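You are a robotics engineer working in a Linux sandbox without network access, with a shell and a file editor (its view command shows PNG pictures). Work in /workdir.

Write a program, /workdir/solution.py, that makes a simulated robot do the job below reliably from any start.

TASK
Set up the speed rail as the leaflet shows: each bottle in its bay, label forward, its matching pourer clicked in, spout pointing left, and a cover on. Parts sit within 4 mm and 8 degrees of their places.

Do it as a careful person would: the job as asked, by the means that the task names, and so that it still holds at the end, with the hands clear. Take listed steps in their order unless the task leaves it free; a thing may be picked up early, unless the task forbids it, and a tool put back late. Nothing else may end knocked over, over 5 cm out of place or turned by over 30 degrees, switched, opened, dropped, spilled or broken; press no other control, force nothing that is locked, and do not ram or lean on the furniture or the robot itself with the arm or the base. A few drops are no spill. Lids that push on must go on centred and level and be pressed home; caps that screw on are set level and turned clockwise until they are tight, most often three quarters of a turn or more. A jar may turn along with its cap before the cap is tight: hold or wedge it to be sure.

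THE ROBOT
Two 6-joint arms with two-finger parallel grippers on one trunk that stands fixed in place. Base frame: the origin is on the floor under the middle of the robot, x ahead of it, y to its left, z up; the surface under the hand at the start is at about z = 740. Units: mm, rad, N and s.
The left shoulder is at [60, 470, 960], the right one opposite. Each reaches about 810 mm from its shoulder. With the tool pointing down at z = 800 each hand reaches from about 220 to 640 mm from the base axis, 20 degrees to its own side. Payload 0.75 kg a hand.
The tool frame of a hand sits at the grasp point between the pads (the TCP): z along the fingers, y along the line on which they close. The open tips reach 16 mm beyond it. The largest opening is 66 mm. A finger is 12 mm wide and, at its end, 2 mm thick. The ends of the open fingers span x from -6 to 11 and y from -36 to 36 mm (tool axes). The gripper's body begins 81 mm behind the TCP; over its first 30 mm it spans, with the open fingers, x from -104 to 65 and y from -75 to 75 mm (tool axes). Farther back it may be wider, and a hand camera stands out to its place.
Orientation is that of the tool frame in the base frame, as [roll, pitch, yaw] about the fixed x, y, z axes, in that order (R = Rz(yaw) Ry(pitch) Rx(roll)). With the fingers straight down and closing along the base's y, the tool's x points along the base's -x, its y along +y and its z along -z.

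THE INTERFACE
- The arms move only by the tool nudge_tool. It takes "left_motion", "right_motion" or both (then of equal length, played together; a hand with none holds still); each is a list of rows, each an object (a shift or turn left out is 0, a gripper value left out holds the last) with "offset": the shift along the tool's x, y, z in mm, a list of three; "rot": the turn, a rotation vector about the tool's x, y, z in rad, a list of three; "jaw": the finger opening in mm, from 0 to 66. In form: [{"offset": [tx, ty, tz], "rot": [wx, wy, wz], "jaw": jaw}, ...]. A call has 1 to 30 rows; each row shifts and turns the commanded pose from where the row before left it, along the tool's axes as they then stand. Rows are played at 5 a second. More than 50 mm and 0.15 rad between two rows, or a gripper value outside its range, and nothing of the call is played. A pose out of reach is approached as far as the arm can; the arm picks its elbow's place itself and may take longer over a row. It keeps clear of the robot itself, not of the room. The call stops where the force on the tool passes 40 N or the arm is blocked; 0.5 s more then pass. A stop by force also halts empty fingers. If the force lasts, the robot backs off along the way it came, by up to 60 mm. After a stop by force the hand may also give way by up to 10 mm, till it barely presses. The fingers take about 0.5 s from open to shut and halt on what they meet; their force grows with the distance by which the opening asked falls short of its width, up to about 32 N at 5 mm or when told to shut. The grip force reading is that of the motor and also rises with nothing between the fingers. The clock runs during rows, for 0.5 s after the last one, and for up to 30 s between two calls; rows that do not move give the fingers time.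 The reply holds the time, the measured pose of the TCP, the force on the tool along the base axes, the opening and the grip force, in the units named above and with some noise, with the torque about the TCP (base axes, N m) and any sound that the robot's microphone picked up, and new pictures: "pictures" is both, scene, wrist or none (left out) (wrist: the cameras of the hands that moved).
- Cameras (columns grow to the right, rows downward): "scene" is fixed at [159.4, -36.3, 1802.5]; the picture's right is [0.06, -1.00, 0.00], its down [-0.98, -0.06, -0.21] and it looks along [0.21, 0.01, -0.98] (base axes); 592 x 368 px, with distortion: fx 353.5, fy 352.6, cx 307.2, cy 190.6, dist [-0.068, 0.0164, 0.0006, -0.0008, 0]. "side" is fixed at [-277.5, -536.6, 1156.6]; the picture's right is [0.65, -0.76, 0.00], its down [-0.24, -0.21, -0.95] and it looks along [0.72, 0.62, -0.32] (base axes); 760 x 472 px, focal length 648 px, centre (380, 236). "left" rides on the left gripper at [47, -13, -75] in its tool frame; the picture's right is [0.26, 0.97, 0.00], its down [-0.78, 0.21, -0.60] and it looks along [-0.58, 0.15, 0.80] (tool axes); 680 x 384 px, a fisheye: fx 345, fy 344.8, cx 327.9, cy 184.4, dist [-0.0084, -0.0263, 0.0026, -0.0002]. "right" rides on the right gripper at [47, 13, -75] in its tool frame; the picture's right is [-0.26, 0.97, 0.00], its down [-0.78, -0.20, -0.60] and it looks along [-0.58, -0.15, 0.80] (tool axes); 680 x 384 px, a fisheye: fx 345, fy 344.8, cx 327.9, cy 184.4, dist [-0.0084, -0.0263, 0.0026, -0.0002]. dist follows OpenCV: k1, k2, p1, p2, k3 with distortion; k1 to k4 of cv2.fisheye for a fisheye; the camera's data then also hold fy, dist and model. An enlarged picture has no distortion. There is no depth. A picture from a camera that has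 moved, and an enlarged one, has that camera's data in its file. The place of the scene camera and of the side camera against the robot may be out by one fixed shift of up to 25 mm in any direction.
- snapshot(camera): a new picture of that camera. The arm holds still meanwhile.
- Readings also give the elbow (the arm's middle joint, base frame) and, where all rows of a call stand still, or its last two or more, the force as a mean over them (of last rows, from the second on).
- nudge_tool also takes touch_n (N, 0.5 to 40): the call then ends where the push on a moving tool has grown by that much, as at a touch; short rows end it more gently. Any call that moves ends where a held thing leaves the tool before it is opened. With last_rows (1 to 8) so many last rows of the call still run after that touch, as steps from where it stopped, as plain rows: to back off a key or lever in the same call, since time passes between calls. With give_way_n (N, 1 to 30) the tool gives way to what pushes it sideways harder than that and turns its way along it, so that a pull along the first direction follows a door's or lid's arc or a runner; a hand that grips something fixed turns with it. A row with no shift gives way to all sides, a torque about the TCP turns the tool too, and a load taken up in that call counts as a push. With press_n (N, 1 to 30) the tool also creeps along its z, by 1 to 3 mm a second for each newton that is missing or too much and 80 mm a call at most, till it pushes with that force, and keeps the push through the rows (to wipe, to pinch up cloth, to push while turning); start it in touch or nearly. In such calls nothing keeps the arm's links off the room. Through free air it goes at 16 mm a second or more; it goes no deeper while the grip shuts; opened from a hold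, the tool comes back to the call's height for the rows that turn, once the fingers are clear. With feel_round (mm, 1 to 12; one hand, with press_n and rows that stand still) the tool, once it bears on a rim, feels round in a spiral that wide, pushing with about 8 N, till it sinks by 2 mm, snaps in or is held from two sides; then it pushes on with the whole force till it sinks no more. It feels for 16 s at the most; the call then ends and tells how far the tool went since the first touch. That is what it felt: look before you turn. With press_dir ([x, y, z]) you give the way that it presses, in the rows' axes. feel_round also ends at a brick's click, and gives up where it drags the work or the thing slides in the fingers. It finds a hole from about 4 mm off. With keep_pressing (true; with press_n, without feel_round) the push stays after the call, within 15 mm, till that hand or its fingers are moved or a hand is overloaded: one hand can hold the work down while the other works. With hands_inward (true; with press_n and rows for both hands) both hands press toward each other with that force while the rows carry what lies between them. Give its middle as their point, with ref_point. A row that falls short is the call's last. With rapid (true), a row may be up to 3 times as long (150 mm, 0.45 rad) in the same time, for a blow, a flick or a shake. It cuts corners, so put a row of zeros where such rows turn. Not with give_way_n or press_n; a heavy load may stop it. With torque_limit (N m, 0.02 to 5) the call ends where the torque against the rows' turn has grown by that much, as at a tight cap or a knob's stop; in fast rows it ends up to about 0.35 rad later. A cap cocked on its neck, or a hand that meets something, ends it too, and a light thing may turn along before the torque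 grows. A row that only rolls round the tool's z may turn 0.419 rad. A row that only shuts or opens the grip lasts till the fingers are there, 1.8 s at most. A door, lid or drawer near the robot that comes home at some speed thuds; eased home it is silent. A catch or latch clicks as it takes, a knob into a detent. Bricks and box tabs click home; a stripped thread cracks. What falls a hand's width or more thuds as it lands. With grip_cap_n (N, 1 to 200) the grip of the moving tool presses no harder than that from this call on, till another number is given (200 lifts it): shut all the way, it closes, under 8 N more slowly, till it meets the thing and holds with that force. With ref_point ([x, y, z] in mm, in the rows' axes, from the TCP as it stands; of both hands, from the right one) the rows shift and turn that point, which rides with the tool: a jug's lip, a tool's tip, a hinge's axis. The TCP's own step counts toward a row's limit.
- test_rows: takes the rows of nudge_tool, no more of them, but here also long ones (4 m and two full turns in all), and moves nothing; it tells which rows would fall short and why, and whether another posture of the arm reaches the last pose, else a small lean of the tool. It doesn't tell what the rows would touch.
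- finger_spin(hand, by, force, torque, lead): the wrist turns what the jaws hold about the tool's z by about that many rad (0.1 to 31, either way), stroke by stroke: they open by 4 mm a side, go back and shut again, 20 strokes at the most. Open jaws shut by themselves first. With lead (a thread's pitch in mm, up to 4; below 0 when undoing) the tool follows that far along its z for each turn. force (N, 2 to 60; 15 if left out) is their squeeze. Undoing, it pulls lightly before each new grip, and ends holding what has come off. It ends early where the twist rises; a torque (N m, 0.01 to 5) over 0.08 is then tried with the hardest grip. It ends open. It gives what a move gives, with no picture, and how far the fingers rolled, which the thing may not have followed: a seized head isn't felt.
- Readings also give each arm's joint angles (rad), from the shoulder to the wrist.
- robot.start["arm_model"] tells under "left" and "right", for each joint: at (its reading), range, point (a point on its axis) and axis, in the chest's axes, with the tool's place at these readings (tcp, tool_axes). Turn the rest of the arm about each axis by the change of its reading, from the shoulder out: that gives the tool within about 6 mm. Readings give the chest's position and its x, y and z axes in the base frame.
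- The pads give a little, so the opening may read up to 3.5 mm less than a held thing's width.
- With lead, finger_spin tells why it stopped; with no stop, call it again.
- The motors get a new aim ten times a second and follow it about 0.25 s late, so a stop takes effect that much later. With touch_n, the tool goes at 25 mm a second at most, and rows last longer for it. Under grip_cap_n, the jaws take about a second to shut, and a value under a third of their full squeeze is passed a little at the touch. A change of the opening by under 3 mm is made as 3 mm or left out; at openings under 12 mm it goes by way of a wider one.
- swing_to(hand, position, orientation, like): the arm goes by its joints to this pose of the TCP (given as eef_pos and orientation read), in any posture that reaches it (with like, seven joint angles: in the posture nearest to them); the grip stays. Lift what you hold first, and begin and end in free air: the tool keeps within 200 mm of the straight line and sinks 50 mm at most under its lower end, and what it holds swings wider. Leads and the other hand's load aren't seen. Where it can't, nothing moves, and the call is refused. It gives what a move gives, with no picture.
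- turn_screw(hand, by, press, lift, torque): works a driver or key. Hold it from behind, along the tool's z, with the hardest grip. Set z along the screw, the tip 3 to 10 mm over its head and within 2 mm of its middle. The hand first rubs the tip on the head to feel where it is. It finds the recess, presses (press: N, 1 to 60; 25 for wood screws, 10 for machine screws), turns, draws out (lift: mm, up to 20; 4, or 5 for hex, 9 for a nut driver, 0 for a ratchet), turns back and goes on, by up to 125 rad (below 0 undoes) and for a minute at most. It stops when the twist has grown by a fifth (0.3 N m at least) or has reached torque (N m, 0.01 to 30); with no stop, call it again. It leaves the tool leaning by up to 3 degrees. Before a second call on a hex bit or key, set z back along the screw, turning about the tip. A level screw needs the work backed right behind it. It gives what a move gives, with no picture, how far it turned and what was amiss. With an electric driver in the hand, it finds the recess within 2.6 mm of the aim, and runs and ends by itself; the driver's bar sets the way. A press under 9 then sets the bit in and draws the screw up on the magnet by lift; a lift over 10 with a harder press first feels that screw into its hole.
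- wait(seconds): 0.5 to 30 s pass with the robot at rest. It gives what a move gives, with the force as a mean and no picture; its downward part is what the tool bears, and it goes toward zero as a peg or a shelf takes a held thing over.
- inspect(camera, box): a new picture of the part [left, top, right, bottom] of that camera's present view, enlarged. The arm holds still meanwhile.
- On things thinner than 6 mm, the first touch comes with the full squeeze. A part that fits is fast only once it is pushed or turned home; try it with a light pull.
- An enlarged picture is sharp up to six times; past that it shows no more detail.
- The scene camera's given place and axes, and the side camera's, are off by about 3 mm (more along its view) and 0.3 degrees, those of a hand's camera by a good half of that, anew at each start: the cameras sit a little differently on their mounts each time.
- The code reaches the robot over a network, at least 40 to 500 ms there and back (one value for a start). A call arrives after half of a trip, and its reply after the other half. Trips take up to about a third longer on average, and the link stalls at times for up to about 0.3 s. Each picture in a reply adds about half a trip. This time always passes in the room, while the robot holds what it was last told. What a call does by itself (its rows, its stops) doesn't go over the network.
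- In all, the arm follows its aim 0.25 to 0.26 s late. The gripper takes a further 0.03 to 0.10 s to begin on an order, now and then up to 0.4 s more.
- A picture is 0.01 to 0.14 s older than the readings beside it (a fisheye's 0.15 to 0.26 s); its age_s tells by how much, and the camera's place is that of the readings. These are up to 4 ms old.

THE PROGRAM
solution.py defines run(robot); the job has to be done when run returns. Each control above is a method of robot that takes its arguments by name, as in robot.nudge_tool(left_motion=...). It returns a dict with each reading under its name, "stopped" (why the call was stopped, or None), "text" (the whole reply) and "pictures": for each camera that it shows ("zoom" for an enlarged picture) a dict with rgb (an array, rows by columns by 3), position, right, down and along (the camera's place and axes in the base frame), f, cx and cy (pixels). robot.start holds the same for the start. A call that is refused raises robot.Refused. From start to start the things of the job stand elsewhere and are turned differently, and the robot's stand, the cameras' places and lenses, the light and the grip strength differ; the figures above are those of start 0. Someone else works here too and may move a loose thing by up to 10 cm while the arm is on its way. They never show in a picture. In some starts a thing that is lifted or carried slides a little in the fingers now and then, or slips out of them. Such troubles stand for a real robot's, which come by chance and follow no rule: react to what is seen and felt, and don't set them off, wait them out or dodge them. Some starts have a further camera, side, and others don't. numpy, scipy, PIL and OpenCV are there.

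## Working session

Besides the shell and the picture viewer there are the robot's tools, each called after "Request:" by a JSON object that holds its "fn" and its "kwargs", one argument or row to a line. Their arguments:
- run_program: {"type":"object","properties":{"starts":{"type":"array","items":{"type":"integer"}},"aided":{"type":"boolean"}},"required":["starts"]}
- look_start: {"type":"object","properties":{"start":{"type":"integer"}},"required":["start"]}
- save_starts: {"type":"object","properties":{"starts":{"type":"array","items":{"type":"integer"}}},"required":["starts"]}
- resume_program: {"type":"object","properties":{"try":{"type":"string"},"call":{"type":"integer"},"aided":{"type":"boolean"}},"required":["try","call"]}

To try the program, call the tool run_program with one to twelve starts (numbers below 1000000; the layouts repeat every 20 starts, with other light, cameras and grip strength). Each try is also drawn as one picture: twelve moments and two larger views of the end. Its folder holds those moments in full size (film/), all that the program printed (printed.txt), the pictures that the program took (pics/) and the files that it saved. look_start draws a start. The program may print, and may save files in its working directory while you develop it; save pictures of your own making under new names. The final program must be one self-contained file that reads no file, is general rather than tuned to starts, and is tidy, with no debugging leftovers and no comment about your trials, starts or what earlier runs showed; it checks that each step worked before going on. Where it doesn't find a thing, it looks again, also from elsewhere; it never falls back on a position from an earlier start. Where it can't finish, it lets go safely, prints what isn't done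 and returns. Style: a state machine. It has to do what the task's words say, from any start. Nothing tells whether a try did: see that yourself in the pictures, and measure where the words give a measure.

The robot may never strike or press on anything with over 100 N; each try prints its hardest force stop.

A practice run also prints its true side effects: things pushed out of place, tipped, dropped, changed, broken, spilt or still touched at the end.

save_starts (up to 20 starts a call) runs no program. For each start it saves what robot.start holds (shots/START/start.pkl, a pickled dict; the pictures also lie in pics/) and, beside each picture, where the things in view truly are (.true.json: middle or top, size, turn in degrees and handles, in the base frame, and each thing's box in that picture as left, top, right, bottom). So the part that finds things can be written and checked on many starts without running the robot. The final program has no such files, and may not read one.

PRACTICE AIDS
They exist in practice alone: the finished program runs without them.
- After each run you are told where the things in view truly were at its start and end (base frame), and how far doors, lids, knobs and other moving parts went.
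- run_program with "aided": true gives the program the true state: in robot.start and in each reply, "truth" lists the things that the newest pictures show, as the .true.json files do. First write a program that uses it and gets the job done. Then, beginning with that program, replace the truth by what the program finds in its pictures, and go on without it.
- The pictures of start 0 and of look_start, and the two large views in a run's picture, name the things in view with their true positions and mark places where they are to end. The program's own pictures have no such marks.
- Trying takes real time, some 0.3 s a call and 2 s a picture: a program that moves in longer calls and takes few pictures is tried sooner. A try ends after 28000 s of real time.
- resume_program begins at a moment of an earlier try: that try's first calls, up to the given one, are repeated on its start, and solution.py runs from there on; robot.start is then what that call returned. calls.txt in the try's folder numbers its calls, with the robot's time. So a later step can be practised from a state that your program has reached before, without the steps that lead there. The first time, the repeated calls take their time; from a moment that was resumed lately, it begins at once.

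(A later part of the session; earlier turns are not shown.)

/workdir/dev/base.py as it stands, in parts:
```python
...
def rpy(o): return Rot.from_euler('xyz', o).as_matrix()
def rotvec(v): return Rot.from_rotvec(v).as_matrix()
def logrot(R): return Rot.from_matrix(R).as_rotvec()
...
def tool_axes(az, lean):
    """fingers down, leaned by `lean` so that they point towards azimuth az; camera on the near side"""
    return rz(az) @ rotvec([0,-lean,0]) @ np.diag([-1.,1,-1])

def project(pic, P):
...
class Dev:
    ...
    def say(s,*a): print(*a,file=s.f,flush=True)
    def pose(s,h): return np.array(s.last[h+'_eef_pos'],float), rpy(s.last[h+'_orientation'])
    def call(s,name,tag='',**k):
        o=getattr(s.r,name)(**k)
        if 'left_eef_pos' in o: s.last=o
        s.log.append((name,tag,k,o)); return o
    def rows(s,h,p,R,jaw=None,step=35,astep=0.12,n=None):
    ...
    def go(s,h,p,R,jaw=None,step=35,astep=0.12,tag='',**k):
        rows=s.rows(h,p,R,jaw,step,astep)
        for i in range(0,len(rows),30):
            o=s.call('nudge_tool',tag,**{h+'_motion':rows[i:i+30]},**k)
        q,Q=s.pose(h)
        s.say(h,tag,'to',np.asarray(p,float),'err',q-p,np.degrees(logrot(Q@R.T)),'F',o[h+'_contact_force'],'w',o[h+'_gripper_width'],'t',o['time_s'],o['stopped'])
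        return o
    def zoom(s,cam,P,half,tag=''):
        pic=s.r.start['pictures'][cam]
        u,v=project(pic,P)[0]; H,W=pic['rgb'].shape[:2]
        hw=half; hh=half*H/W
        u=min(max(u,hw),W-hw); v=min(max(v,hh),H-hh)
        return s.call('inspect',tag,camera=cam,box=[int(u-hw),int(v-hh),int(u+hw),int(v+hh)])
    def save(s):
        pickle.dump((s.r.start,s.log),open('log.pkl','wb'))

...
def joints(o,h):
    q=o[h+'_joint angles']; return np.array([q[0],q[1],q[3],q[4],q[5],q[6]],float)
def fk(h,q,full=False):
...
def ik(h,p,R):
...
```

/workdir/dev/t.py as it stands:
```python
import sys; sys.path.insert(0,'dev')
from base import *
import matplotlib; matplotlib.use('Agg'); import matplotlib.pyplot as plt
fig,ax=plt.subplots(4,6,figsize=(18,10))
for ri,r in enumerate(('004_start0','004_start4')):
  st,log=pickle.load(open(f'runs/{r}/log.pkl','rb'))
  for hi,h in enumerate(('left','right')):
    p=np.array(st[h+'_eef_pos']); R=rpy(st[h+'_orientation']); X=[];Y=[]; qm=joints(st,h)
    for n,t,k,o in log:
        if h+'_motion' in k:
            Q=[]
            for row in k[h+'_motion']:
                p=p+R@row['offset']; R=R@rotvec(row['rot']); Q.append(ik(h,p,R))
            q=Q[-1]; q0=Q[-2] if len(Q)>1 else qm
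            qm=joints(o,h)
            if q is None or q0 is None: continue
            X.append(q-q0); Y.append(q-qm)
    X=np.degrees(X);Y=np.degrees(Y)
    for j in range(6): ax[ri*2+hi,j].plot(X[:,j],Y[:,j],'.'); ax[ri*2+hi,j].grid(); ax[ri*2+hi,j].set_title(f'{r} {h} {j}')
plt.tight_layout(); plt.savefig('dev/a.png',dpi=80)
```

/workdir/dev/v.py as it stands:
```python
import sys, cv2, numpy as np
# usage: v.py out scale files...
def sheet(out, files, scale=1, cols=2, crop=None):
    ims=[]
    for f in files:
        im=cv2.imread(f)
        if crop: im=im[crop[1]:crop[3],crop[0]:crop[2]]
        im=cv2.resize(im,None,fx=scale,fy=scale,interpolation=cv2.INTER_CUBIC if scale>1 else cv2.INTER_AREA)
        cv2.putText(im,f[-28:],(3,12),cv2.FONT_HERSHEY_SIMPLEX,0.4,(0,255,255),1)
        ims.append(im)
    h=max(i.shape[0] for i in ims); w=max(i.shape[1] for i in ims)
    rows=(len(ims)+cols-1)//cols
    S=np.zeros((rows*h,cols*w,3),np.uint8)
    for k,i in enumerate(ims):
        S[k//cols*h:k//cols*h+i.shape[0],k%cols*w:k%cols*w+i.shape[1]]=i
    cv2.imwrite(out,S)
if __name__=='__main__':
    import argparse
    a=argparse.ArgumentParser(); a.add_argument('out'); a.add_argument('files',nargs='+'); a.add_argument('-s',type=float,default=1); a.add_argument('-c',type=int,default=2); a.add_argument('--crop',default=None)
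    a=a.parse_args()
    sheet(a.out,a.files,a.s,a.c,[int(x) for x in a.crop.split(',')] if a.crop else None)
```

View /workdir/dev/a.png

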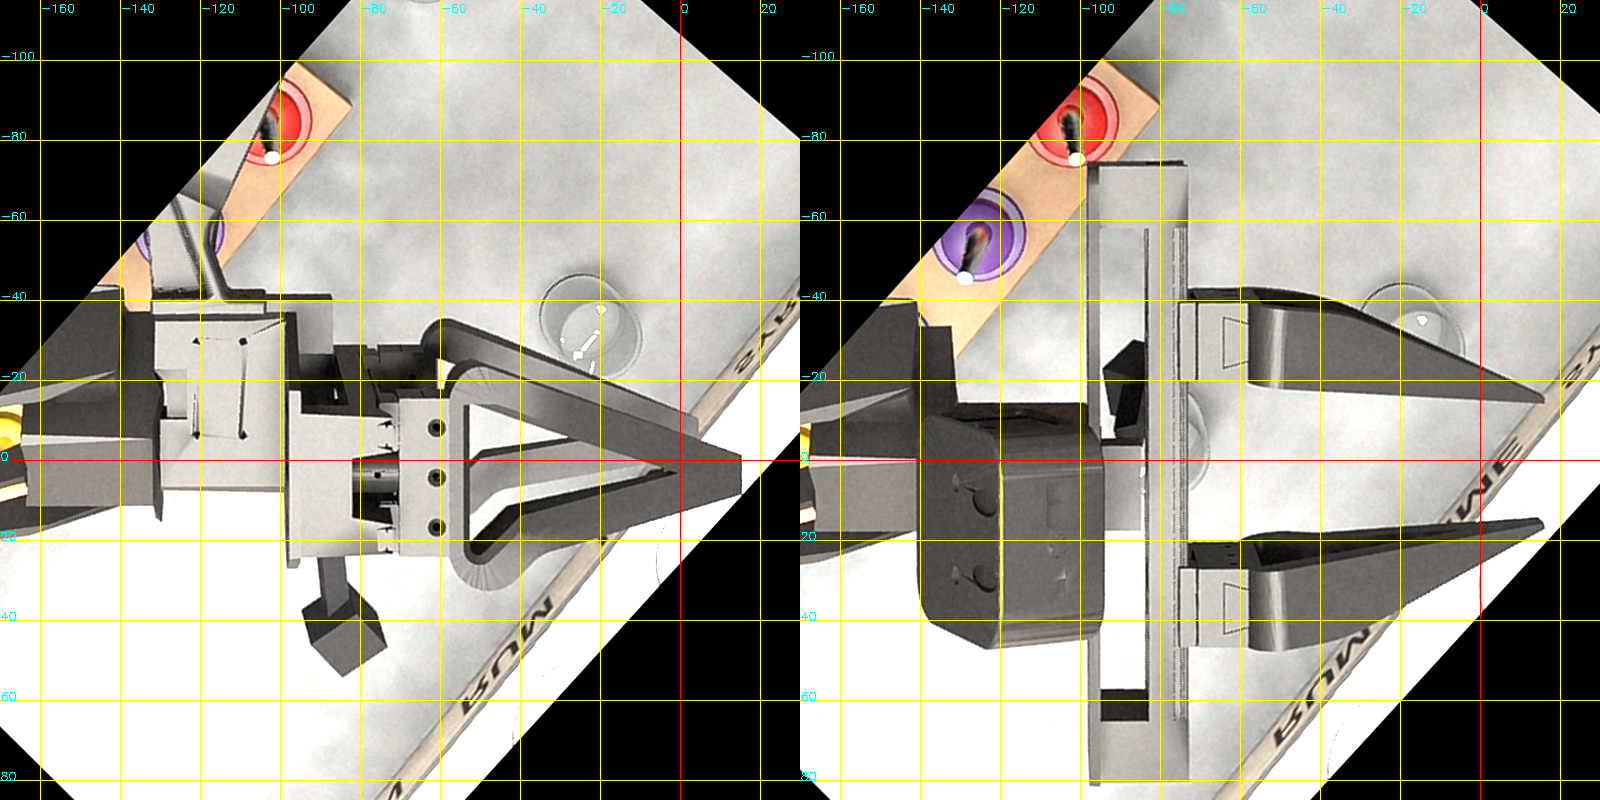

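```bash
cd /workdir; cat > dev/plot.py <<'E'
import numpy as np, cv2
COL=[(200,0,0),(0,0,220),(0,150,0),(200,0,200),(0,150,200),(0,0,0)]
def plot(series,title='',W=300,H=220,line=False):
    im=np.full((H,W,3),255,np.uint8)
    X=np.concatenate([np.asarray(s[0],float) for s in series]); Y=np.concatenate([np.asarray(s[1],float) for s in series])
    x0,x1,y0,y1=X.min(),X.max()+1e-9,Y.min(),Y.max()+1e-9
    f=lambda x,y:(int(38+(x-x0)/(x1-x0)*(W-45)),int(H-16-(y-y0)/(y1-y0)*(H-34)))
    if x0<0<x1: cv2.line(im,f(0,y0),f(0,y1),(190,)*3)
    if y0<0<y1: cv2.line(im,f(x0,0),f(x1,0),(190,)*3)
    for k,(xs,ys) in enumerate(series):
        P=[f(x,y) for x,y in zip(xs,ys)]
        for p in P: cv2.circle(im,p,2,COL[k%6],-1)
        if line: cv2.polylines(im,[np.array(P)],False,COL[k%6])
    for t,p in ((title,(40,11)),(f'{y1:.3g}',(0,22)),(f'{y0:.3g}',(0,H-16)),(f'{x0:.3g}',(36,H-3)),(f'{x1:.3g}',(W-40,H-3))): cv2.putText(im,t,p,0,.38,(0,0,0))
    return im
def grid(ims,cols,out='/workdir/dev/a.png',rgb=False):
    h=max(i.shape[0] for i in ims); w=max(i.shape[1] for i in ims); rows=(len(ims)+cols-1)//cols
    S=np.zeros((rows*h,cols*w,3),np.uint8)
    for k,i in enumerate(ims): S[k//cols*h:k//cols*h+i.shape[0],k%cols*w:k%cols*w+i.shape[1]]=i if i.ndim==3 else i[...,None]
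    cv2.imwrite(out,S[...,::-1] if rgb else S)
E
python3 - <<'E'
s=open('dev/t.py').read()
s=s.replace("import matplotlib; matplotlib.use('Agg'); import matplotlib.pyplot as plt","from plot import *").replace("fig,ax=plt.subplots(4,6,figsize=(18,10))","ims=[]")
s=s[:s.index("    for j in range(6): ax")]+"    for j in range(6): ims.append(plot([(X[:,j],Y[:,j])],f'{r} {h} {j}',W=260,H=180))\ngrid(ims,6)"
open('dev/t.py','w').write(s)
E
python3 dev/t.py
```

```text
(no output)
```

View /workdir/dev/a.png

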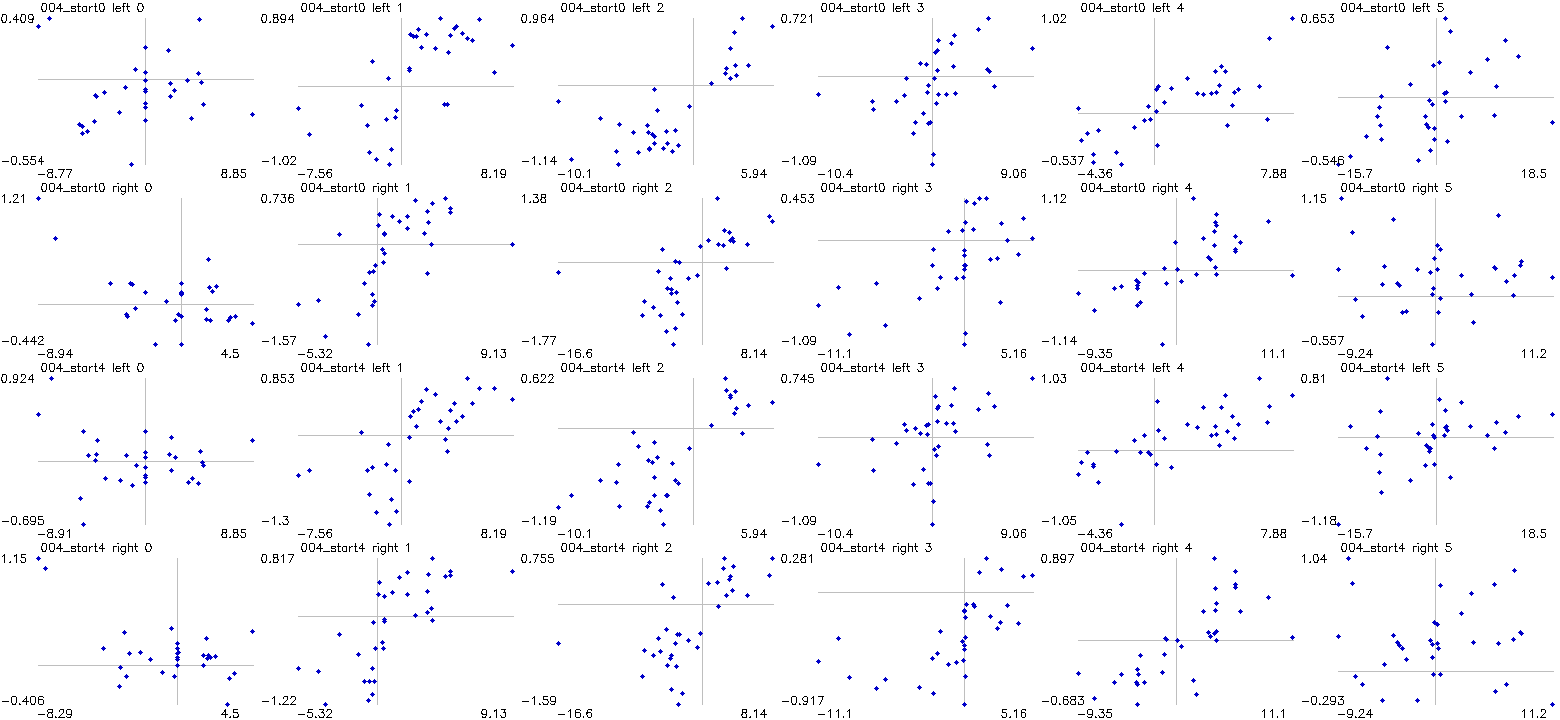

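```bash
cd /workdir; cat > dev/e4.py <<'E'
def run(robot):
    d=Dev(robot); h='left'
    p=np.array([420,130,1000.]); R=tool_axes(-0.7,0.5)
    d.go(h,p+[0,0,40],R); d.go(h,p,R,tag='s')
    for i in range(3): d.call('wait','w',seconds=1); d.say(d.pose(h)[0]-p)
    for i in range(3): d.call('nudge_tool','w',left_motion=[{}]*3); d.say(d.pose(h)[0]-p)
    for name,u in (('z',np.array([0,0,1.])),('t',np.array([.64,.77,0])),('r',np.array([.77,-.64,0]))):
        for k in [-2]*6+[2]*14+[-2]*8:
            p=p+u*k; d.go(h,p,R,tag=name)
    for j in range(6):
        q=ik(h,p,R)
        for k in [1]*5+[-1]*10+[1]*5:
            q[j]+=k*math.radians(0.3); p,R=fk(h,q); d.go(h,p,R,tag=f'j{j}')
    d.save()
E
cat dev/base.py dev/e4.py > solution.py
```

```text
(no output)
```

Request:
{"fn": "run_program", "kwargs": {
  "starts": [0],
  "aided": true
}}

```text
start 0: the program ran to its end; ended at 212 s after 212 calls; force stops 0; side effects: none; picture: runs/006_start0/film.png
truly, at the start (base frame, mm): gin batch bottle middle [605.0, -235.0, 820.0], turned -22.0 degrees; dust cover middle [318.0, 90.0, 771.0], turned 146.0 degrees; rum batch bottle middle [412.0, 362.0, 820.0], turned 23.0 degrees; dust cover middle [365.0, 7.0, 771.0], turned 121.0 degrees; lime batch bottle middle [356.0, -255.0, 820.0], turned -109.0 degrees; dust cover middle [250.0, -121.0, 771.0], turned 132.0 degrees; syrup batch bottle middle [514.0, 360.0, 820.0], turned -89.0 degrees; dust cover middle [228.0, -62.0, 771.0], turned -92.0 degrees; berry batch bottle middle [285.0, 402.0, 820.0], turned 71.0 degrees; dust cover middle [271.0, -252.0, 771.0], turned -16.0 degrees; blue pourer middle [220.0, 125.0, 789.0], turned -60.0 degrees; red pourer middle [221.0, 21.0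, 789.0], turned -140.0 degrees; green pourer middle [219.0, 229.0, 789.0], turned -15.0 degrees; yellow pourer middle [220.0, 177.0, 789.0], turned -90.0 degrees; purple pourer middle [220.0, 73.0, 789.0], turned -110.0 degrees; pourer block middle [220.0, 125.0, 756.0], turned -90.0 degrees
truly, at the end (base frame, mm): gin batch bottle middle [605.0, -235.0, 820.0], turned -22.0 degrees; dust cover middle [318.0, 90.0, 771.0], turned 146.0 degrees; rum batch bottle middle [412.0, 362.0, 820.0], turned 23.0 degrees; dust cover middle [365.0, 7.0, 771.0], turned 121.0 degrees; lime batch bottle middle [356.0, -255.0, 820.0], turned -109.0 degrees; dust cover middle [250.0, -121.0, 771.0], turned 132.0 degrees; syrup batch bottle middle [514.0, 360.0, 820.0], turned -89.0 degrees; dust cover middle [228.0, -62.0, 771.0], turned -92.0 degrees; berry batch bottle middle [285.0, 402.0, 820.0], turned 71.0 degrees; dust cover middle [271.0, -252.0, 771.0], turned -16.0 degrees; blue pourer middle [220.0, 125.0, 789.0], turned -60.0 degrees; red pourer middle [221.0, 21.0, 789.0], turned -140.0 degrees; green pourer middle [219.0, 229.0, 789.0], turned -15.0 degrees; yellow pourer middle [220.0, 177.0, 789.0], turned -90.0 degrees; purple pourer middle [220.0, 73.0, 789.0], turned -110.0 degrees; speed rail leaflet middle [642.0, 84.0, 873.0], turned -97.0 degrees
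```

```bash
cd /workdir; head -8 runs/006_start0/out.txt; cat > dev/t.py <<'E'
import sys; sys.path.insert(0,'dev')
from base import *
from plot import *
ims=[]
st,log=pickle.load(open(f'runs/006_start0/log.pkl','rb'))
h='left'
p=np.array(st[h+'_eef_pos']); R=rpy(st[h+'_orientation']); D={}
for n,t,k,o in log:
    if h+'_motion' in k:
        for row in k[h+'_motion']:
            if row: p=p+R@row['offset']; R=R@rotvec(row['rot'])
        D.setdefault(t,[]).append((p,np.array(o[h+'_eef_pos']),ik(h,p,R),joints(o,h),o[h+'_contact_force']))
U={'z':np.array([0,0,1.]),'t':np.array([.64,.77,0]),'r':np.array([.77,-.64,0])}
p0=np.array([420,130,1000.])
for t in U:
    c=np.array([x[0] for x in D[t]])-p0; m=np.array([x[1] for x in D[t]])-p0; F=np.array([x[4] for x in D[t]])
    ims.append(plot([(c@U[t],m@u) for u in U.values()],t+' meas z,t,r',line=True,W=400,H=280))
for j in range(6):
    c=np.degrees([x[2] for x in D[f'j{j}']]); m=np.degrees([x[3] for x in D[f'j{j}']])
    ims.append(plot([(c[:,j]-c[-1,j],m[:,k]-c[-1,k]) for k in range(6)],f'j{j}',line=True,W=400,H=280))
grid(ims,3)
E
python3 dev/t.py
```

```text
left  to [ 420.  130. 1040.] err [ 0.1 -1.9 -5.6] [ 0.8   0.82 -0.05] F [7.2, -6.4, 0.9] w 65.9 t 2.4 None
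left s to [ 420.  130. 1000.] err [-0.2 -1.5  7.1] [-0.36 -0.15 -0.19] F [-0.4, -0.2, 3.0] w 65.9 t 3.6 None
[-0.1 -1.2  6.5]
[-0.2 -1.1  6. ]
[-0.3 -1.   5.6]
[-0.3 -0.9  5.4]
[-0.3 -0.8  5.1]
[-0.1 -0.8  4.6]
```

View /workdir/dev/a.png

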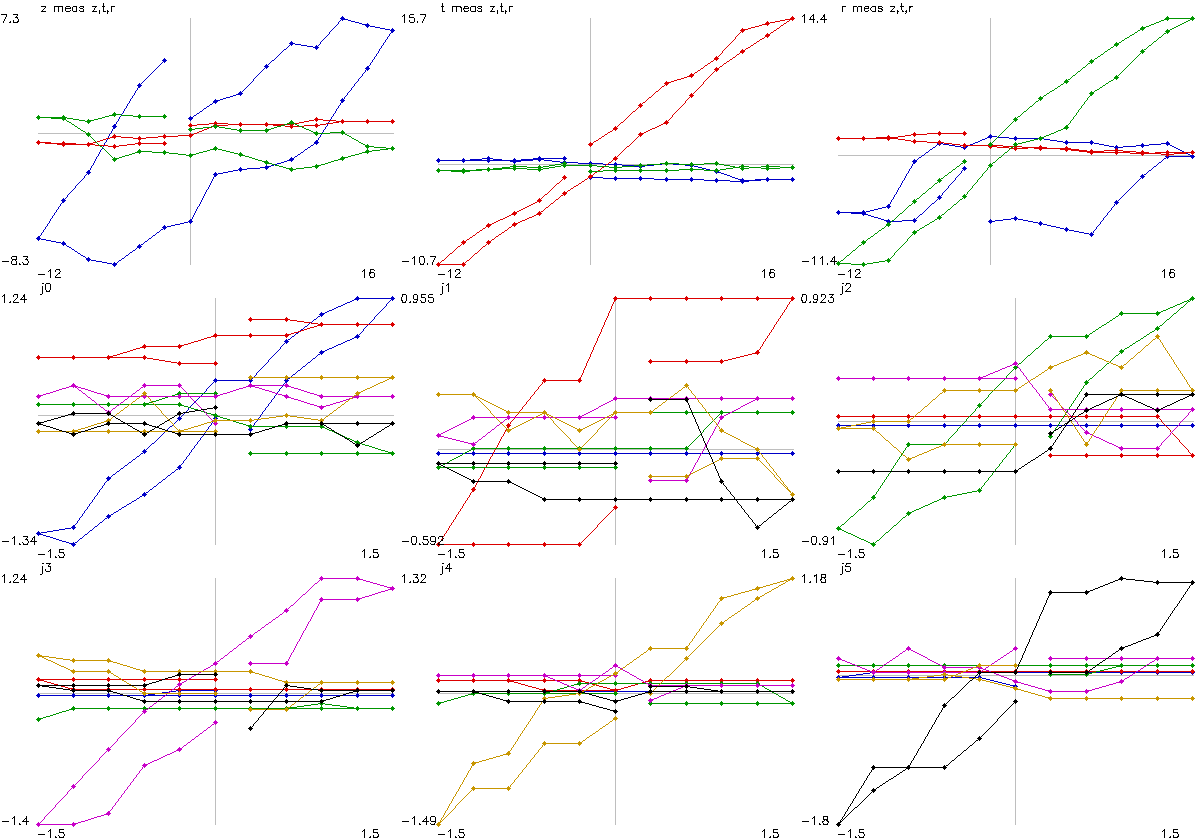

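```bash
cd /workdir; cat >> dev/base.py <<'E'

CAL={0:dict(sh=[-12.52,3.95,4.96],W=[-0.12,0.35,-0.45],left=([-0.99,-0.33,-0.08,1.21,0.72,-3.93],[-1.65,-1.24,-0.3],[.07,.07,.01]),right=([-0.08,0.03,-0.46,1.52,-1.38,-1.47],[.68,-.26,-.21],[-.17,-.11,0])),
     4:dict(sh=[2.89,-7.98,8.6],W=[-0.31,-0.28,0.51],left=([0.44,0.48,-0.34,0.41,-0.96,-0.89],[.03,-1.43,-2.79],[-.2,-.03,0]),right=([1.11,0.78,-0.37,-4.57,0.59,3.34],[-1.31,.04,.05],[.23,-.06,.01]))}
def moved(pic,D,a,b):
    out=dict(pic); out['position']=b+D@(pic['position']-a)
    for k in ('right','down','along'): out[k]=D@pic[k]
    return out
def true_scene(pic,c):
    C=np.array([450,0,800.]); return moved(pic,rotvec(np.radians(c['W'])).T,C+c['sh'],C)
def exact_q(o,h):
    q=joints(o,h); p,R,P,A=fk(h,q,True); J=np.vstack([np.cross(A,p-P).T,200*A.T])
    return q+np.linalg.lstsq(np.vstack([J,np.eye(6)*100]),np.r_[o[h+'_eef_pos']-p,200*logrot(rpy(o[h+'_orientation'])@R.T),np.zeros(6)],rcond=None)[0]
def true_tool(o,h,c): return fk(h,exact_q(o,h)+np.radians(c[h][0]))
def true_wrist(pic,o,h,c):
    p,R=true_tool(o,h,c); p=p+R@c[h][1]; R=R@rotvec(np.radians(c[h][2]))
    return moved(pic,R@rpy(o[h+'_orientation']).T,np.array(o[h+'_eef_pos']),p)
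def ortho(pic,p,u,v,ur,vr,S=4,grid=10,gain=1):
    us,vs=np.meshgrid(np.arange(ur[0],ur[1],1/S),np.arange(vr[0],vr[1],1/S))
    P=np.array(p)+us.reshape(-1,1)*np.array(u)+vs.reshape(-1,1)*np.array(v)
    uv=project(pic,P).astype(np.float32).reshape(us.shape+(2,))-.5
    im=np.clip(cv2.remap(pic['rgb'],uv[...,0],uv[...,1],cv2.INTER_CUBIC)*float(gain),0,255).astype(np.uint8)
    if grid:
        o=im.copy()
        for a in range(-(-ur[0]//grid)*grid,ur[1],grid): x=int((a-ur[0])*S); cv2.line(o,(x,0),(x,im.shape[0]),(255,255,0),1); cv2.putText(o,str(a),(x+1,10),0,.33,(0,255,255))
        for a in range(-(-vr[0]//grid)*grid,vr[1],grid): y=int((a-vr[0])*S); cv2.line(o,(0,y),(im.shape[1],y),(255,255,0),1); cv2.putText(o,str(a),(0,y-1),0,.33,(0,255,255))
        im=cv2.addWeighted(im,.45,o,.55,0)
    return im
E
cat > dev/t.py <<'E'
import sys; sys.path.insert(0,'dev')
from base import *
from plot import *
st,log=pickle.load(open('runs/004_start0/log.pkl','rb')); c=CAL[0]
ims=[]
for n,t,k,o in log:
    if t=='rail':
        ims.append(ortho(true_scene(o['pictures']['zoom'],c),[0,0,780],[0,-1,0],[-1,0,0],(-290,190),(-520,-400),S=3.5,grid=20))
    if t=='cal': last=o
    if t=='calz' and len(ims)<3 and abs(last[k['camera']+'_eef_pos'][0]-260)<30 and k['camera']=='left':
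        pic=true_wrist(o['pictures']['zoom'],last,k['camera'],c)
        ims.append(ortho(pic,[0,0,780],[0,-1,0],[-1,0,0],(-290,190),(-520,-400),S=3.5,grid=20))
grid(ims,1,rgb=True)
E
python3 dev/t.py
```

```text
(no output)
```

View /workdir/dev/a.png

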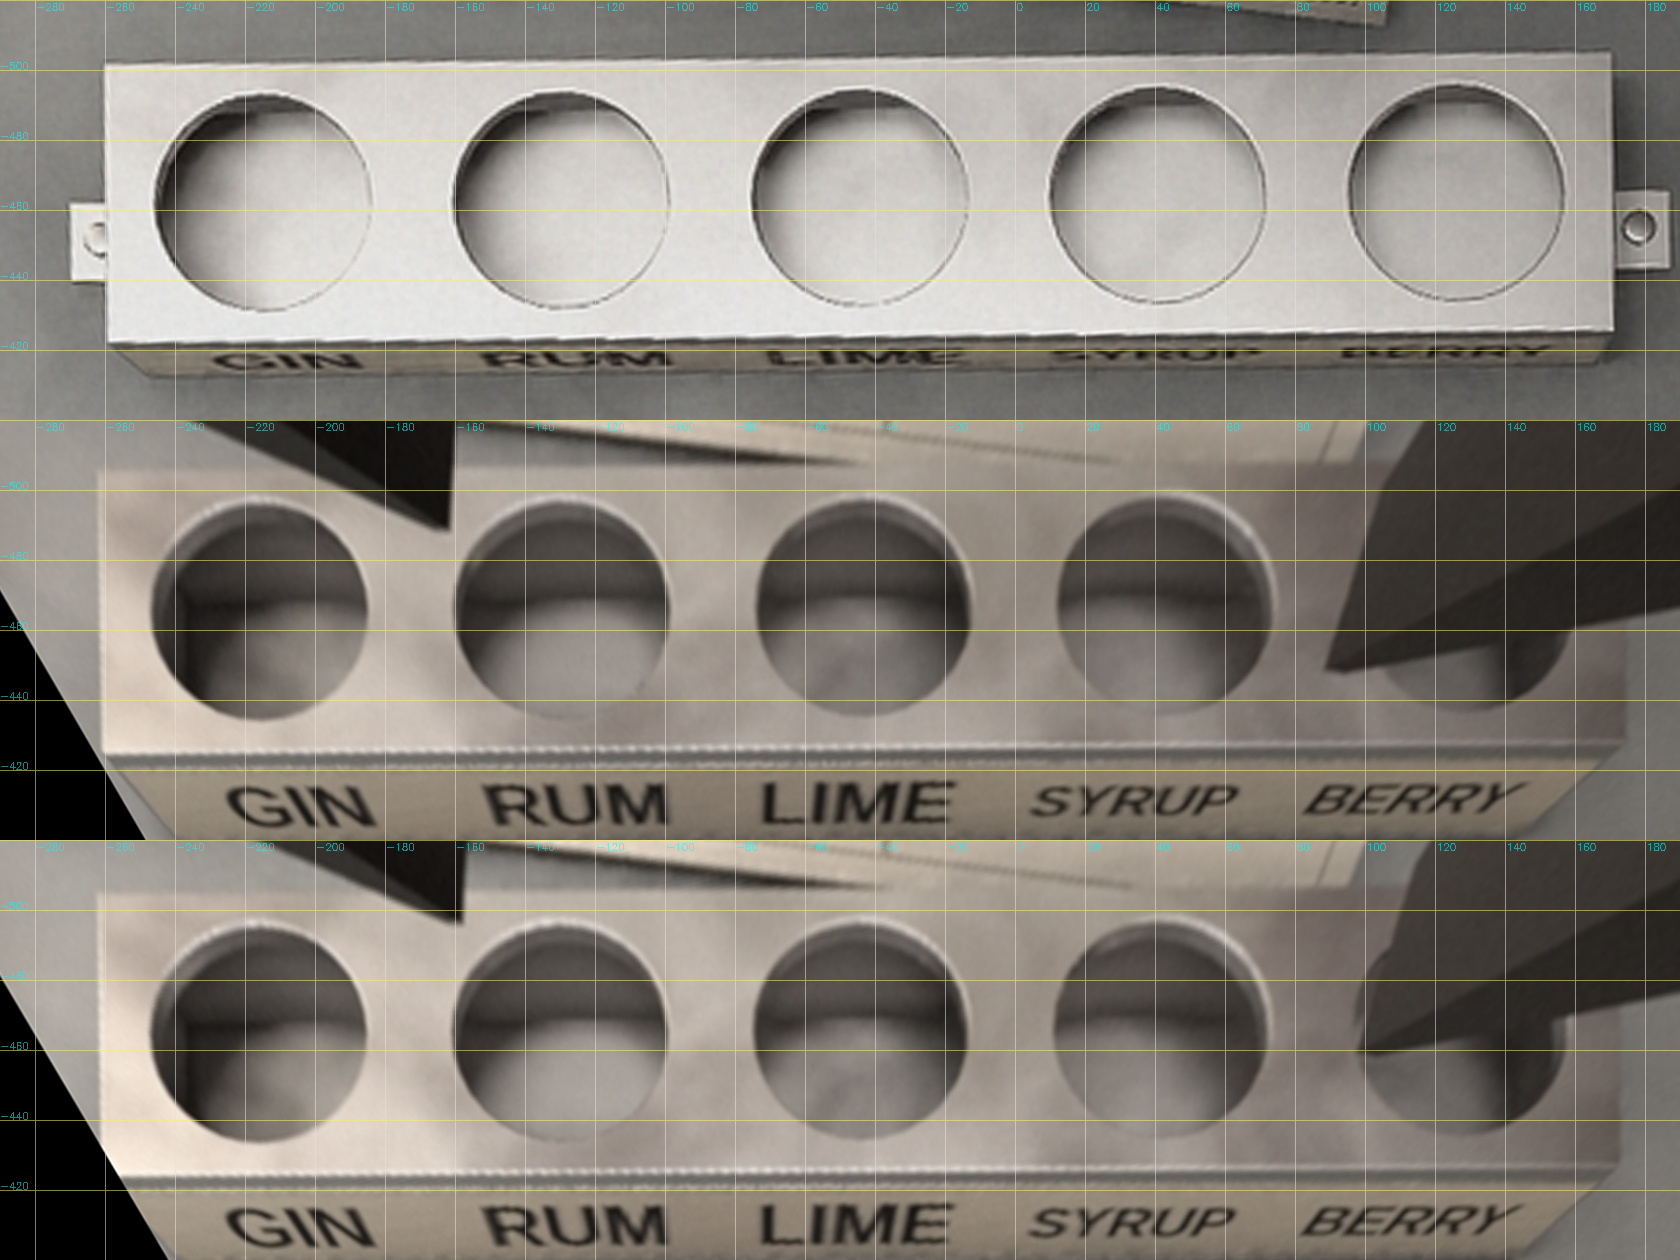

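```bash
cd /workdir; cat > dev/t.py <<'E'
import sys; sys.path.insert(0,'dev')
from base import *
from plot import *
ims=[]
for r,h in (('006_start0','left'),('004_start4','right')):
    st,log=pickle.load(open(f'runs/{r}/log.pkl','rb'))
    p=np.array(st[h+'_eef_pos']); R=rpy(st[h+'_orientation']); X=[];Y=[]
    for n,t,k,o in log:
        if h+'_motion' in k:
            for row in k[h+'_motion']:
                if row: p=p+R@row['offset']; R=R@rotvec(row['rot'])
            q=exact_q(o,h); pp,RR,P,A=fk(h,q,True)
            tau=np.cross(A,pp-P)@o[h+'_contact_force']/1000+A@o[h+'_ft_torque']
            X.append(np.degrees(ik(h,p,R)-q)); Y.append(tau)
    X=np.array(X);Y=np.array(Y)
    for j in range(6): ims.append(plot([(X[:,j],Y[:,j])],f'{r} {h} {j}',W=260,H=200))
grid(ims,6)
E
python3 dev/t.py
```

```text
(no output)
```

View /workdir/dev/a.png

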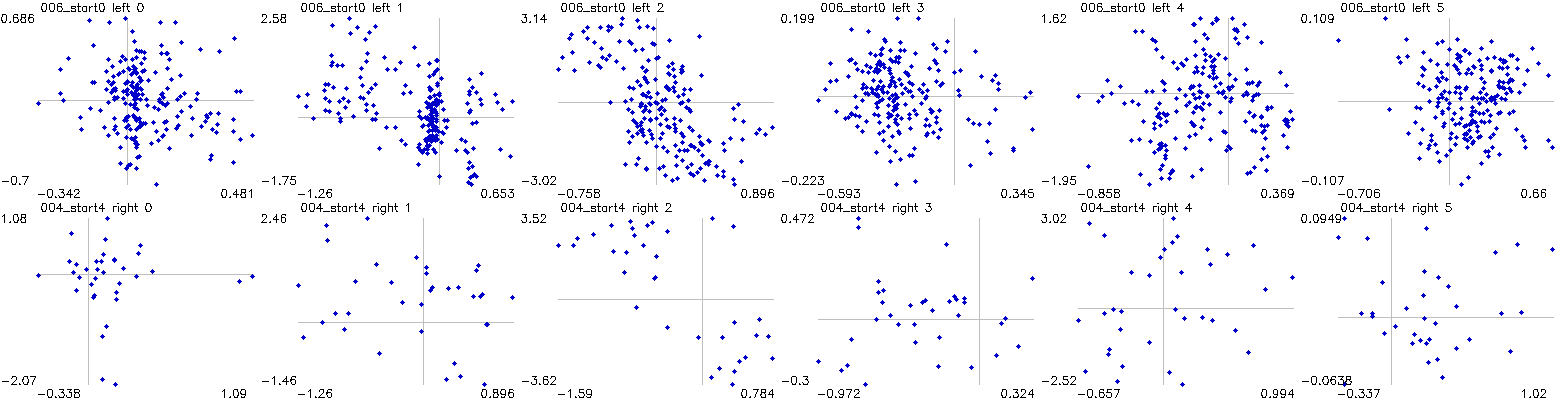

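```bash
cd /workdir; cat >> dev/base.py <<'E'

class Hand:
    def __init__(s,d,h,c):
        s.d=d; s.h=h; s.c=c; s.off=np.radians(c[h][0]); s.bias=np.zeros(3)
    def true(s): return true_tool(s.d.last,s.h,s.c)
    def read(s,p,R): return fk(s.h,ik(s.h,p,R)-s.off)
    def send(s,rows,tag,**k):
        for i in range(0,len(rows),30):
            o=s.d.call('nudge_tool',tag,**{s.h+'_motion':rows[i:i+30]},**k)
        return o
    def rep(s,tag,p,R,o):
        P,Q=s.true(); h=s.h
        s.d.say(tag,'err',P-p,np.degrees(logrot(Q@R.T)),'bias',s.bias,'F',o[h+'_contact_force'],'w',o[h+'_gripper_width'],o[h+'_grasp_force'],'t',o['time_s'],o['stopped'],[l for l in o['text'].split('\n') if not l.startswith(('left','right','chest','time'))] or '')
    def go(s,p,R,jaw=None,step=35,tag='',settle=0,**k):
        p=np.asarray(p,float); pr,Rr=s.read(p,R)
        o=s.send(s.d.rows(s.h,pr+s.bias,Rr,jaw,step),tag,**k); s.rep(tag,p,R,o)
        for i in range(settle):
            e=p-s.true()[0]
            if np.abs(e).max()<0.8: break
            s.bias=s.bias+e; o=s.send(s.d.rows(s.h,pr+s.bias,Rr,jaw,step),tag); s.rep('  settle',p,R,o)
        return o
    def jaw(s,w,**k):
        o=s.send([{'jaw':w},{},{}],'jaw',**k); s.rep('jaw',*s.true(),o); return o
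    def look(s,P,half,tag):
        R0=rpy(s.d.r.start[s.h+'_orientation']); p0=np.array(s.d.r.start[s.h+'_eef_pos'])
        pic=moved(s.d.r.start['pictures'][s.h],s.d.pose(s.h)[1]@R0.T,p0,s.d.pose(s.h)[0]); pic=true_wrist(pic,s.d.last,s.h,s.c)
        u,v=project(pic,P)[0]; u=min(max(u,half),680-half); v=min(max(v,20),364); hv=min(half,v,384-v)
        o=s.d.call('inspect',tag,camera=s.h,box=[int(u-half),int(v-hv),int(u+half),int(v+hv)])
        o['true']=true_wrist(o['pictures']['zoom'],s.d.last,s.h,s.c); o['tool']=s.true()
        s.d.say('   look',tag,[(t['name'],t['centre'],t['yaw'],t['tilt']) for t in o.get('truth',[]) if np.linalg.norm((np.array(t['centre'])-P)[:2])<30])
        return o
E
cat > dev/e5.py <<'E'
def run(robot):
    d=Dev(robot); H=Hand(d,'left',CAL[0]); Z=np.array([0,0,1.]); rad=math.radians
    d.go('right',[200,-620,1100],tool_axes(0.0,0.0))
    try:
        G=np.array([3,0,6.]); lean=rad(35)
        b=np.array([412,362,886.]); R=tool_axes(rad(70),lean); p=b-R@G
        H.go([330,200,1020],tool_axes(0.3,lean),jaw=55)
        H.go(p-R[:,2]*120,R,tag='far'); H.look(b-Z*66,130,'bottle')
        H.go(p-R[:,2]*50,R,tag='pre',settle=2); H.look(b-Z*66,170,'bottle')
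        H.go(p,R,tag='at',step=15,settle=3); H.look(b-Z*50,200,'bottle')
        H.jaw(0); H.look(b-Z*50,200,'bottle'); d.zoom('side',b-Z*40,63,'side')
        H.bias=Z*6; H.go(p+Z*40,R,step=10,tag='lift'); H.look(b-Z*10,200,'bottle')
        H.go(p+Z*110,R,step=20,tag='lift')
        bay=np.array([463.3,129,886+2.]); R2=tool_axes(rad(-43),lean); p2=bay-R2@G
        H.go(p2+Z*110,R2,step=25,tag='over')
        H.go(p2+Z*55,R2,step=15,tag='low',settle=4); H.look(bay-Z*20,200,'held'); d.zoom('side',bay-Z*50,63,'side')
        H.go(p2+Z*25,R2,step=4,tag='in');d.zoom('side',bay-Z*70,63,'side')
        H.go(p2+Z*5,R2,step=4,tag='in')
        for k in (0,4,8,12,16): H.go(p2-Z*k,R2,step=4,tag='in')
        H.look(bay-Z*50,200,'held')
        H.jaw(50); H.look(bay-Z*50,200,'stand')
        H.bias=0*Z; H.go(p2-R2[:,2]*70,R2,step=15,tag='out'); H.look(bay-Z*50,170,'stand'); H.look(bay,60,'neck')
        H.go(p2-R2[:,2]*70+Z*60,R2,tag='out')
    finally: d.save()
E
cat dev/base.py dev/e5.py > solution.py
```

```text
(no output)
```

Request:
{"fn": "run_program", "kwargs": {
  "starts": [0],
  "aided": true
}}

```text
start 0: the program ran to its end; ended at 47 s after 39 calls; force stops 0; side effects: none; picture: runs/007_start0/film.png
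truly, at the start (base frame, mm): gin batch bottle middle [605.0, -235.0, 820.0], turned -22.0 degrees; dust cover middle [318.0, 90.0, 771.0], turned 146.0 degrees; rum batch bottle middle [412.0, 362.0, 820.0], turned 23.0 degrees; dust cover middle [365.0, 7.0, 771.0], turned 121.0 degrees; lime batch bottle middle [356.0, -255.0, 820.0], turned -109.0 degrees; dust cover middle [250.0, -121.0, 771.0], turned 132.0 degrees; syrup batch bottle middle [514.0, 360.0, 820.0], turned -89.0 degrees; dust cover middle [228.0, -62.0, 771.0], turned -92.0 degrees; berry batch bottle middle [285.0, 402.0, 820.0], turned 71.0 degrees; dust cover middle [271.0, -252.0, 771.0], turned -16.0 degrees; blue pourer middle [220.0, 125.0, 789.0], turned -60.0 degrees; red pourer middle [221.0, 21.0, 789.0], turned -140.0 degrees; green pourer middle [219.0, 229.0, 789.0], turned -15.0 degrees; yellow pourer middle [220.0, 177.0, 789.0], turned -90.0 degrees; purple pourer middle [220.0, 73.0, 789.0], turned -110.0 degrees; pourer block middle [220.0, 125.0, 756.0], turned -90.0 degrees
truly, at the end (base frame, mm): gin batch bottle middle [605.0, -235.0, 820.0], turned -22.0 degrees; dust cover middle [318.0, 90.0, 771.0], turned 146.0 degrees; rum batch bottle middle [461.0, 124.0, 824.0], turned -91.0 degrees; dust cover middle [365.0, 7.0, 771.0], turned 121.0 degrees; lime batch bottle middle [356.0, -255.0, 820.0], turned -109.0 degrees; dust cover middle [250.0, -121.0, 771.0], turned 132.0 degrees; syrup batch bottle middle [514.0, 360.0, 820.0], turned -89.0 degrees; dust cover middle [228.0, -62.0, 771.0], turned -92.0 degrees; berry batch bottle middle [285.0, 402.0, 820.0], turned 71.0 degrees; dust cover middle [271.0, -252.0, 771.0], turned -16.0 degrees; blue pourer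 middle [220.0, 125.0, 789.0], turned -60.0 degrees; red pourer middle [221.0, 21.0, 789.0], turned -140.0 degrees; green pourer middle [219.0, 229.0, 789.0], turned -15.0 degrees; yellow pourer middle [220.0, 177.0, 789.0], turned -90.0 degrees; purple pourer middle [220.0, 73.0, 789.0], turned -110.0 degrees; speed rail leaflet middle [642.0, 84.0, 873.0], turned -97.0 degrees
```

```bash
cd /workdir; cut -c1-170 runs/007_start0/out.txt; python3 dev/v.py dev/a.png runs/007_start0/pics/*zoom.png -c 4 -s 0.62
```

```text
right  to [ 200. -620. 1100.] err [-0.4  1.9 -4.1] [ 1.29 -0.23 -0.03] F [-2.7, 3.4, -4.1] w 65.9 t 3.9 None
 err [-1.38 -2.79 -3.53] [0.26 0.42 0.29] bias [0. 0. 0.] F [3.7, -7.9, 0.1] w 55.0 0.2 t 6.1 None 
far err [-1.93 -0.54  0.51] [-0.4  -0.14 -0.64] bias [0. 0. 0.] F [-4.9, 5.7, -1.1] w 55.0 0.1 t 8.4 None 
   look bottle [('rum batch bottle', [412.0, 362.0, 820.0], 23.0, 0)]
pre err [ 1.45 -2.64  4.56] [-0.85 -0.28  0.17] bias [0. 0. 0.] F [-0.1, -1.9, 3.0] w 55.0 0.1 t 10.2 None 
  settle err [-1.27 -0.25 -1.13] [-0.7  -0.18  0.13] bias [-1.45  2.64 -4.56] F [1.2, -1.5, 3.6] w 55.0 0.1 t 11.2 None 
  settle err [-1.02  0.37 -1.24] [-0.7  -0.18  0.19] bias [-0.18  2.9  -3.42] F [-0.1, -1.0, 1.8] w 55.0 0.1 t 12.2 None 
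   look bottle [('rum batch bottle', [412.0, 362.0, 820.0], 23.0, 0)]
at err [-0.27 -2.47  2.15] [-0.79 -0.52  0.25] bias [-0.18  2.9  -3.42] F [0.2, -1.7, 3.0] w 55.0 0.0 t 14.2 None 
  settle err [-0.05 -1.42 -0.92] [-0.79 -0.51  0.21] bias [ 0.08  5.36 -5.58] F [0.9, -1.2, 3.3] w 55.0 0.0 t 15.2 None 
  settle err [-0.51  1.29 -2.22] [-0.64 -0.37  0.34] bias [ 0.13  6.78 -4.65] F [2.6, -2.1, 2.7] w 55.0 0.0 t 16.2 None 
  settle err [-0.44  2.39 -2.33] [-0.45 -0.05  0.08] bias [ 0.64  5.5  -2.43] F [-3.1, 2.3, -0.6] w 55.0 0.1 t 17.2 None 
   look bottle [('rum batch bottle', [412.0, 362.0, 820.0], 23.0, 0)]
jaw err [0. 0. 0.] [0. 0. 0.] bias [ 0.64  5.5  -2.43] F [0.4, 0.6, -0.5] w 25.6 31.9 t 19.2 None 
   look bottle [('rum batch bottle', [412.0, 362.0, 820.0], 23.0, 0)]
lift err [-2.83  0.74 -4.85] [0.05 1.6  0.18] bias [0. 0. 6.] F [3.2, -0.1, -11.1] w 25.6 32.0 t 21.8 None 
   look bottle [('rum batch bottle', [408.0, 360.0, 858.0], 23.0, 2)]
lift err [-2.11 -0.02 -4.73] [ 0.16  1.53 -0.2 ] bias [0. 0. 6.] F [2.6, -1.8, -10.0] w 25.6 32.2 t 23.7 None 
over err [-4.52  2.74  1.98] [ 0.61  0.64 -0.18] bias [0. 0. 6.] F [-7.8, 7.4, -5.1] w 25.6 31.6 t 27.9 None 
low err [-1.19  1.84  6.82] [0.22 0.38 0.34] bias [0. 0. 6.] F [0.4, -0.3, 0.1] w 25.6 31.6 t 29.5 None 
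  settle err [ 0.48  0.36 -0.01] [0.15 0.36 0.38] bias [ 1.19 -1.84 -0.82] F [-0.2, -0.5, 0.5] w 25.6 32.0 t 30.4 None 
   look held [('rum batch bottle', [461.0, 126.0, 879.0], -90.0, 1)]
in err [ 0.71 -0.35  0.02] [0.3  0.33 0.02] bias [ 1.19 -1.84 -0.82] F [-0.4, -0.3, -0.1] w 25.6 31.4 t 33.6 None 
in err [ 1.04 -1.07  1.08] [0.31 0.31 0.12] bias [ 1.19 -1.84 -0.82] F [0.2, -0.8, 0.7] w 25.6 32.4 t 35.8 None 
in err [ 1.28 -1.53  1.51] [0.22 0.26 0.12] bias [ 1.19 -1.84 -0.82] F [0.1, -1.1, 0.6] w 25.6 31.7 t 36.9 None 
in err [ 1.47 -1.93  3.76] [ 0.07 -0.03 -0.03] bias [ 1.19 -1.84 -0.82] F [0.5, -0.5, 3.2] w 25.6 32.1 t 37.9 None 
in err [ 1.89 -2.72  7.81] [-0.23 -0.56 -0.23] bias [ 1.19 -1.84 -0.82] F [0.7, -0.8, 6.1] w 25.6 31.9 t 38.9 None 
in err [ 2.97 -3.82 11.96] [-0.57 -1.04 -0.23] bias [ 1.19 -1.84 -0.82] F [-2.1, 1.8, 10.4] w 25.6 31.6 t 39.9 None 
in err [ 3.89 -4.74 15.8 ] [-0.84 -1.31 -0.19] bias [ 1.19 -1.84 -0.82] F [-2.7, 2.9, 13.7] w 25.6 32.0 t 40.8 None 
   look held [('rum batch bottle', [463.0, 122.0, 825.0], -90.0, 1)]
jaw err [0. 0. 0.] [0. 0. 0.] bias [ 1.19 -1.84 -0.82] F [0.1, 0.6, 3.4] w 49.6 0.2 t 42.8 None 
   look stand [('rum batch bottle', [461.0, 124.0, 824.0], -91.0, 0)]
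out err [-0.46 -3.19 -5.97] [ 0.1   0.64 -0.19] bias [0. 0. 0.] F [6.8, -6.3, -2.9] w 49.6 0.1 t 45.1 None 
   look stand [('rum batch bottle', [461.0, 124.0, 824.0], -91.0, 0)]
   look neck [('rum batch bottle', [461.0, 124.0, 824.0], -91.0, 0)]
out err [ -3.83   0.75 -11.2 ] [0.66 1.06 0.11] bias [0. 0. 0.] F [1.8, -0.6, -5.8] w 49.6 0.1 t 47.1 None 
```

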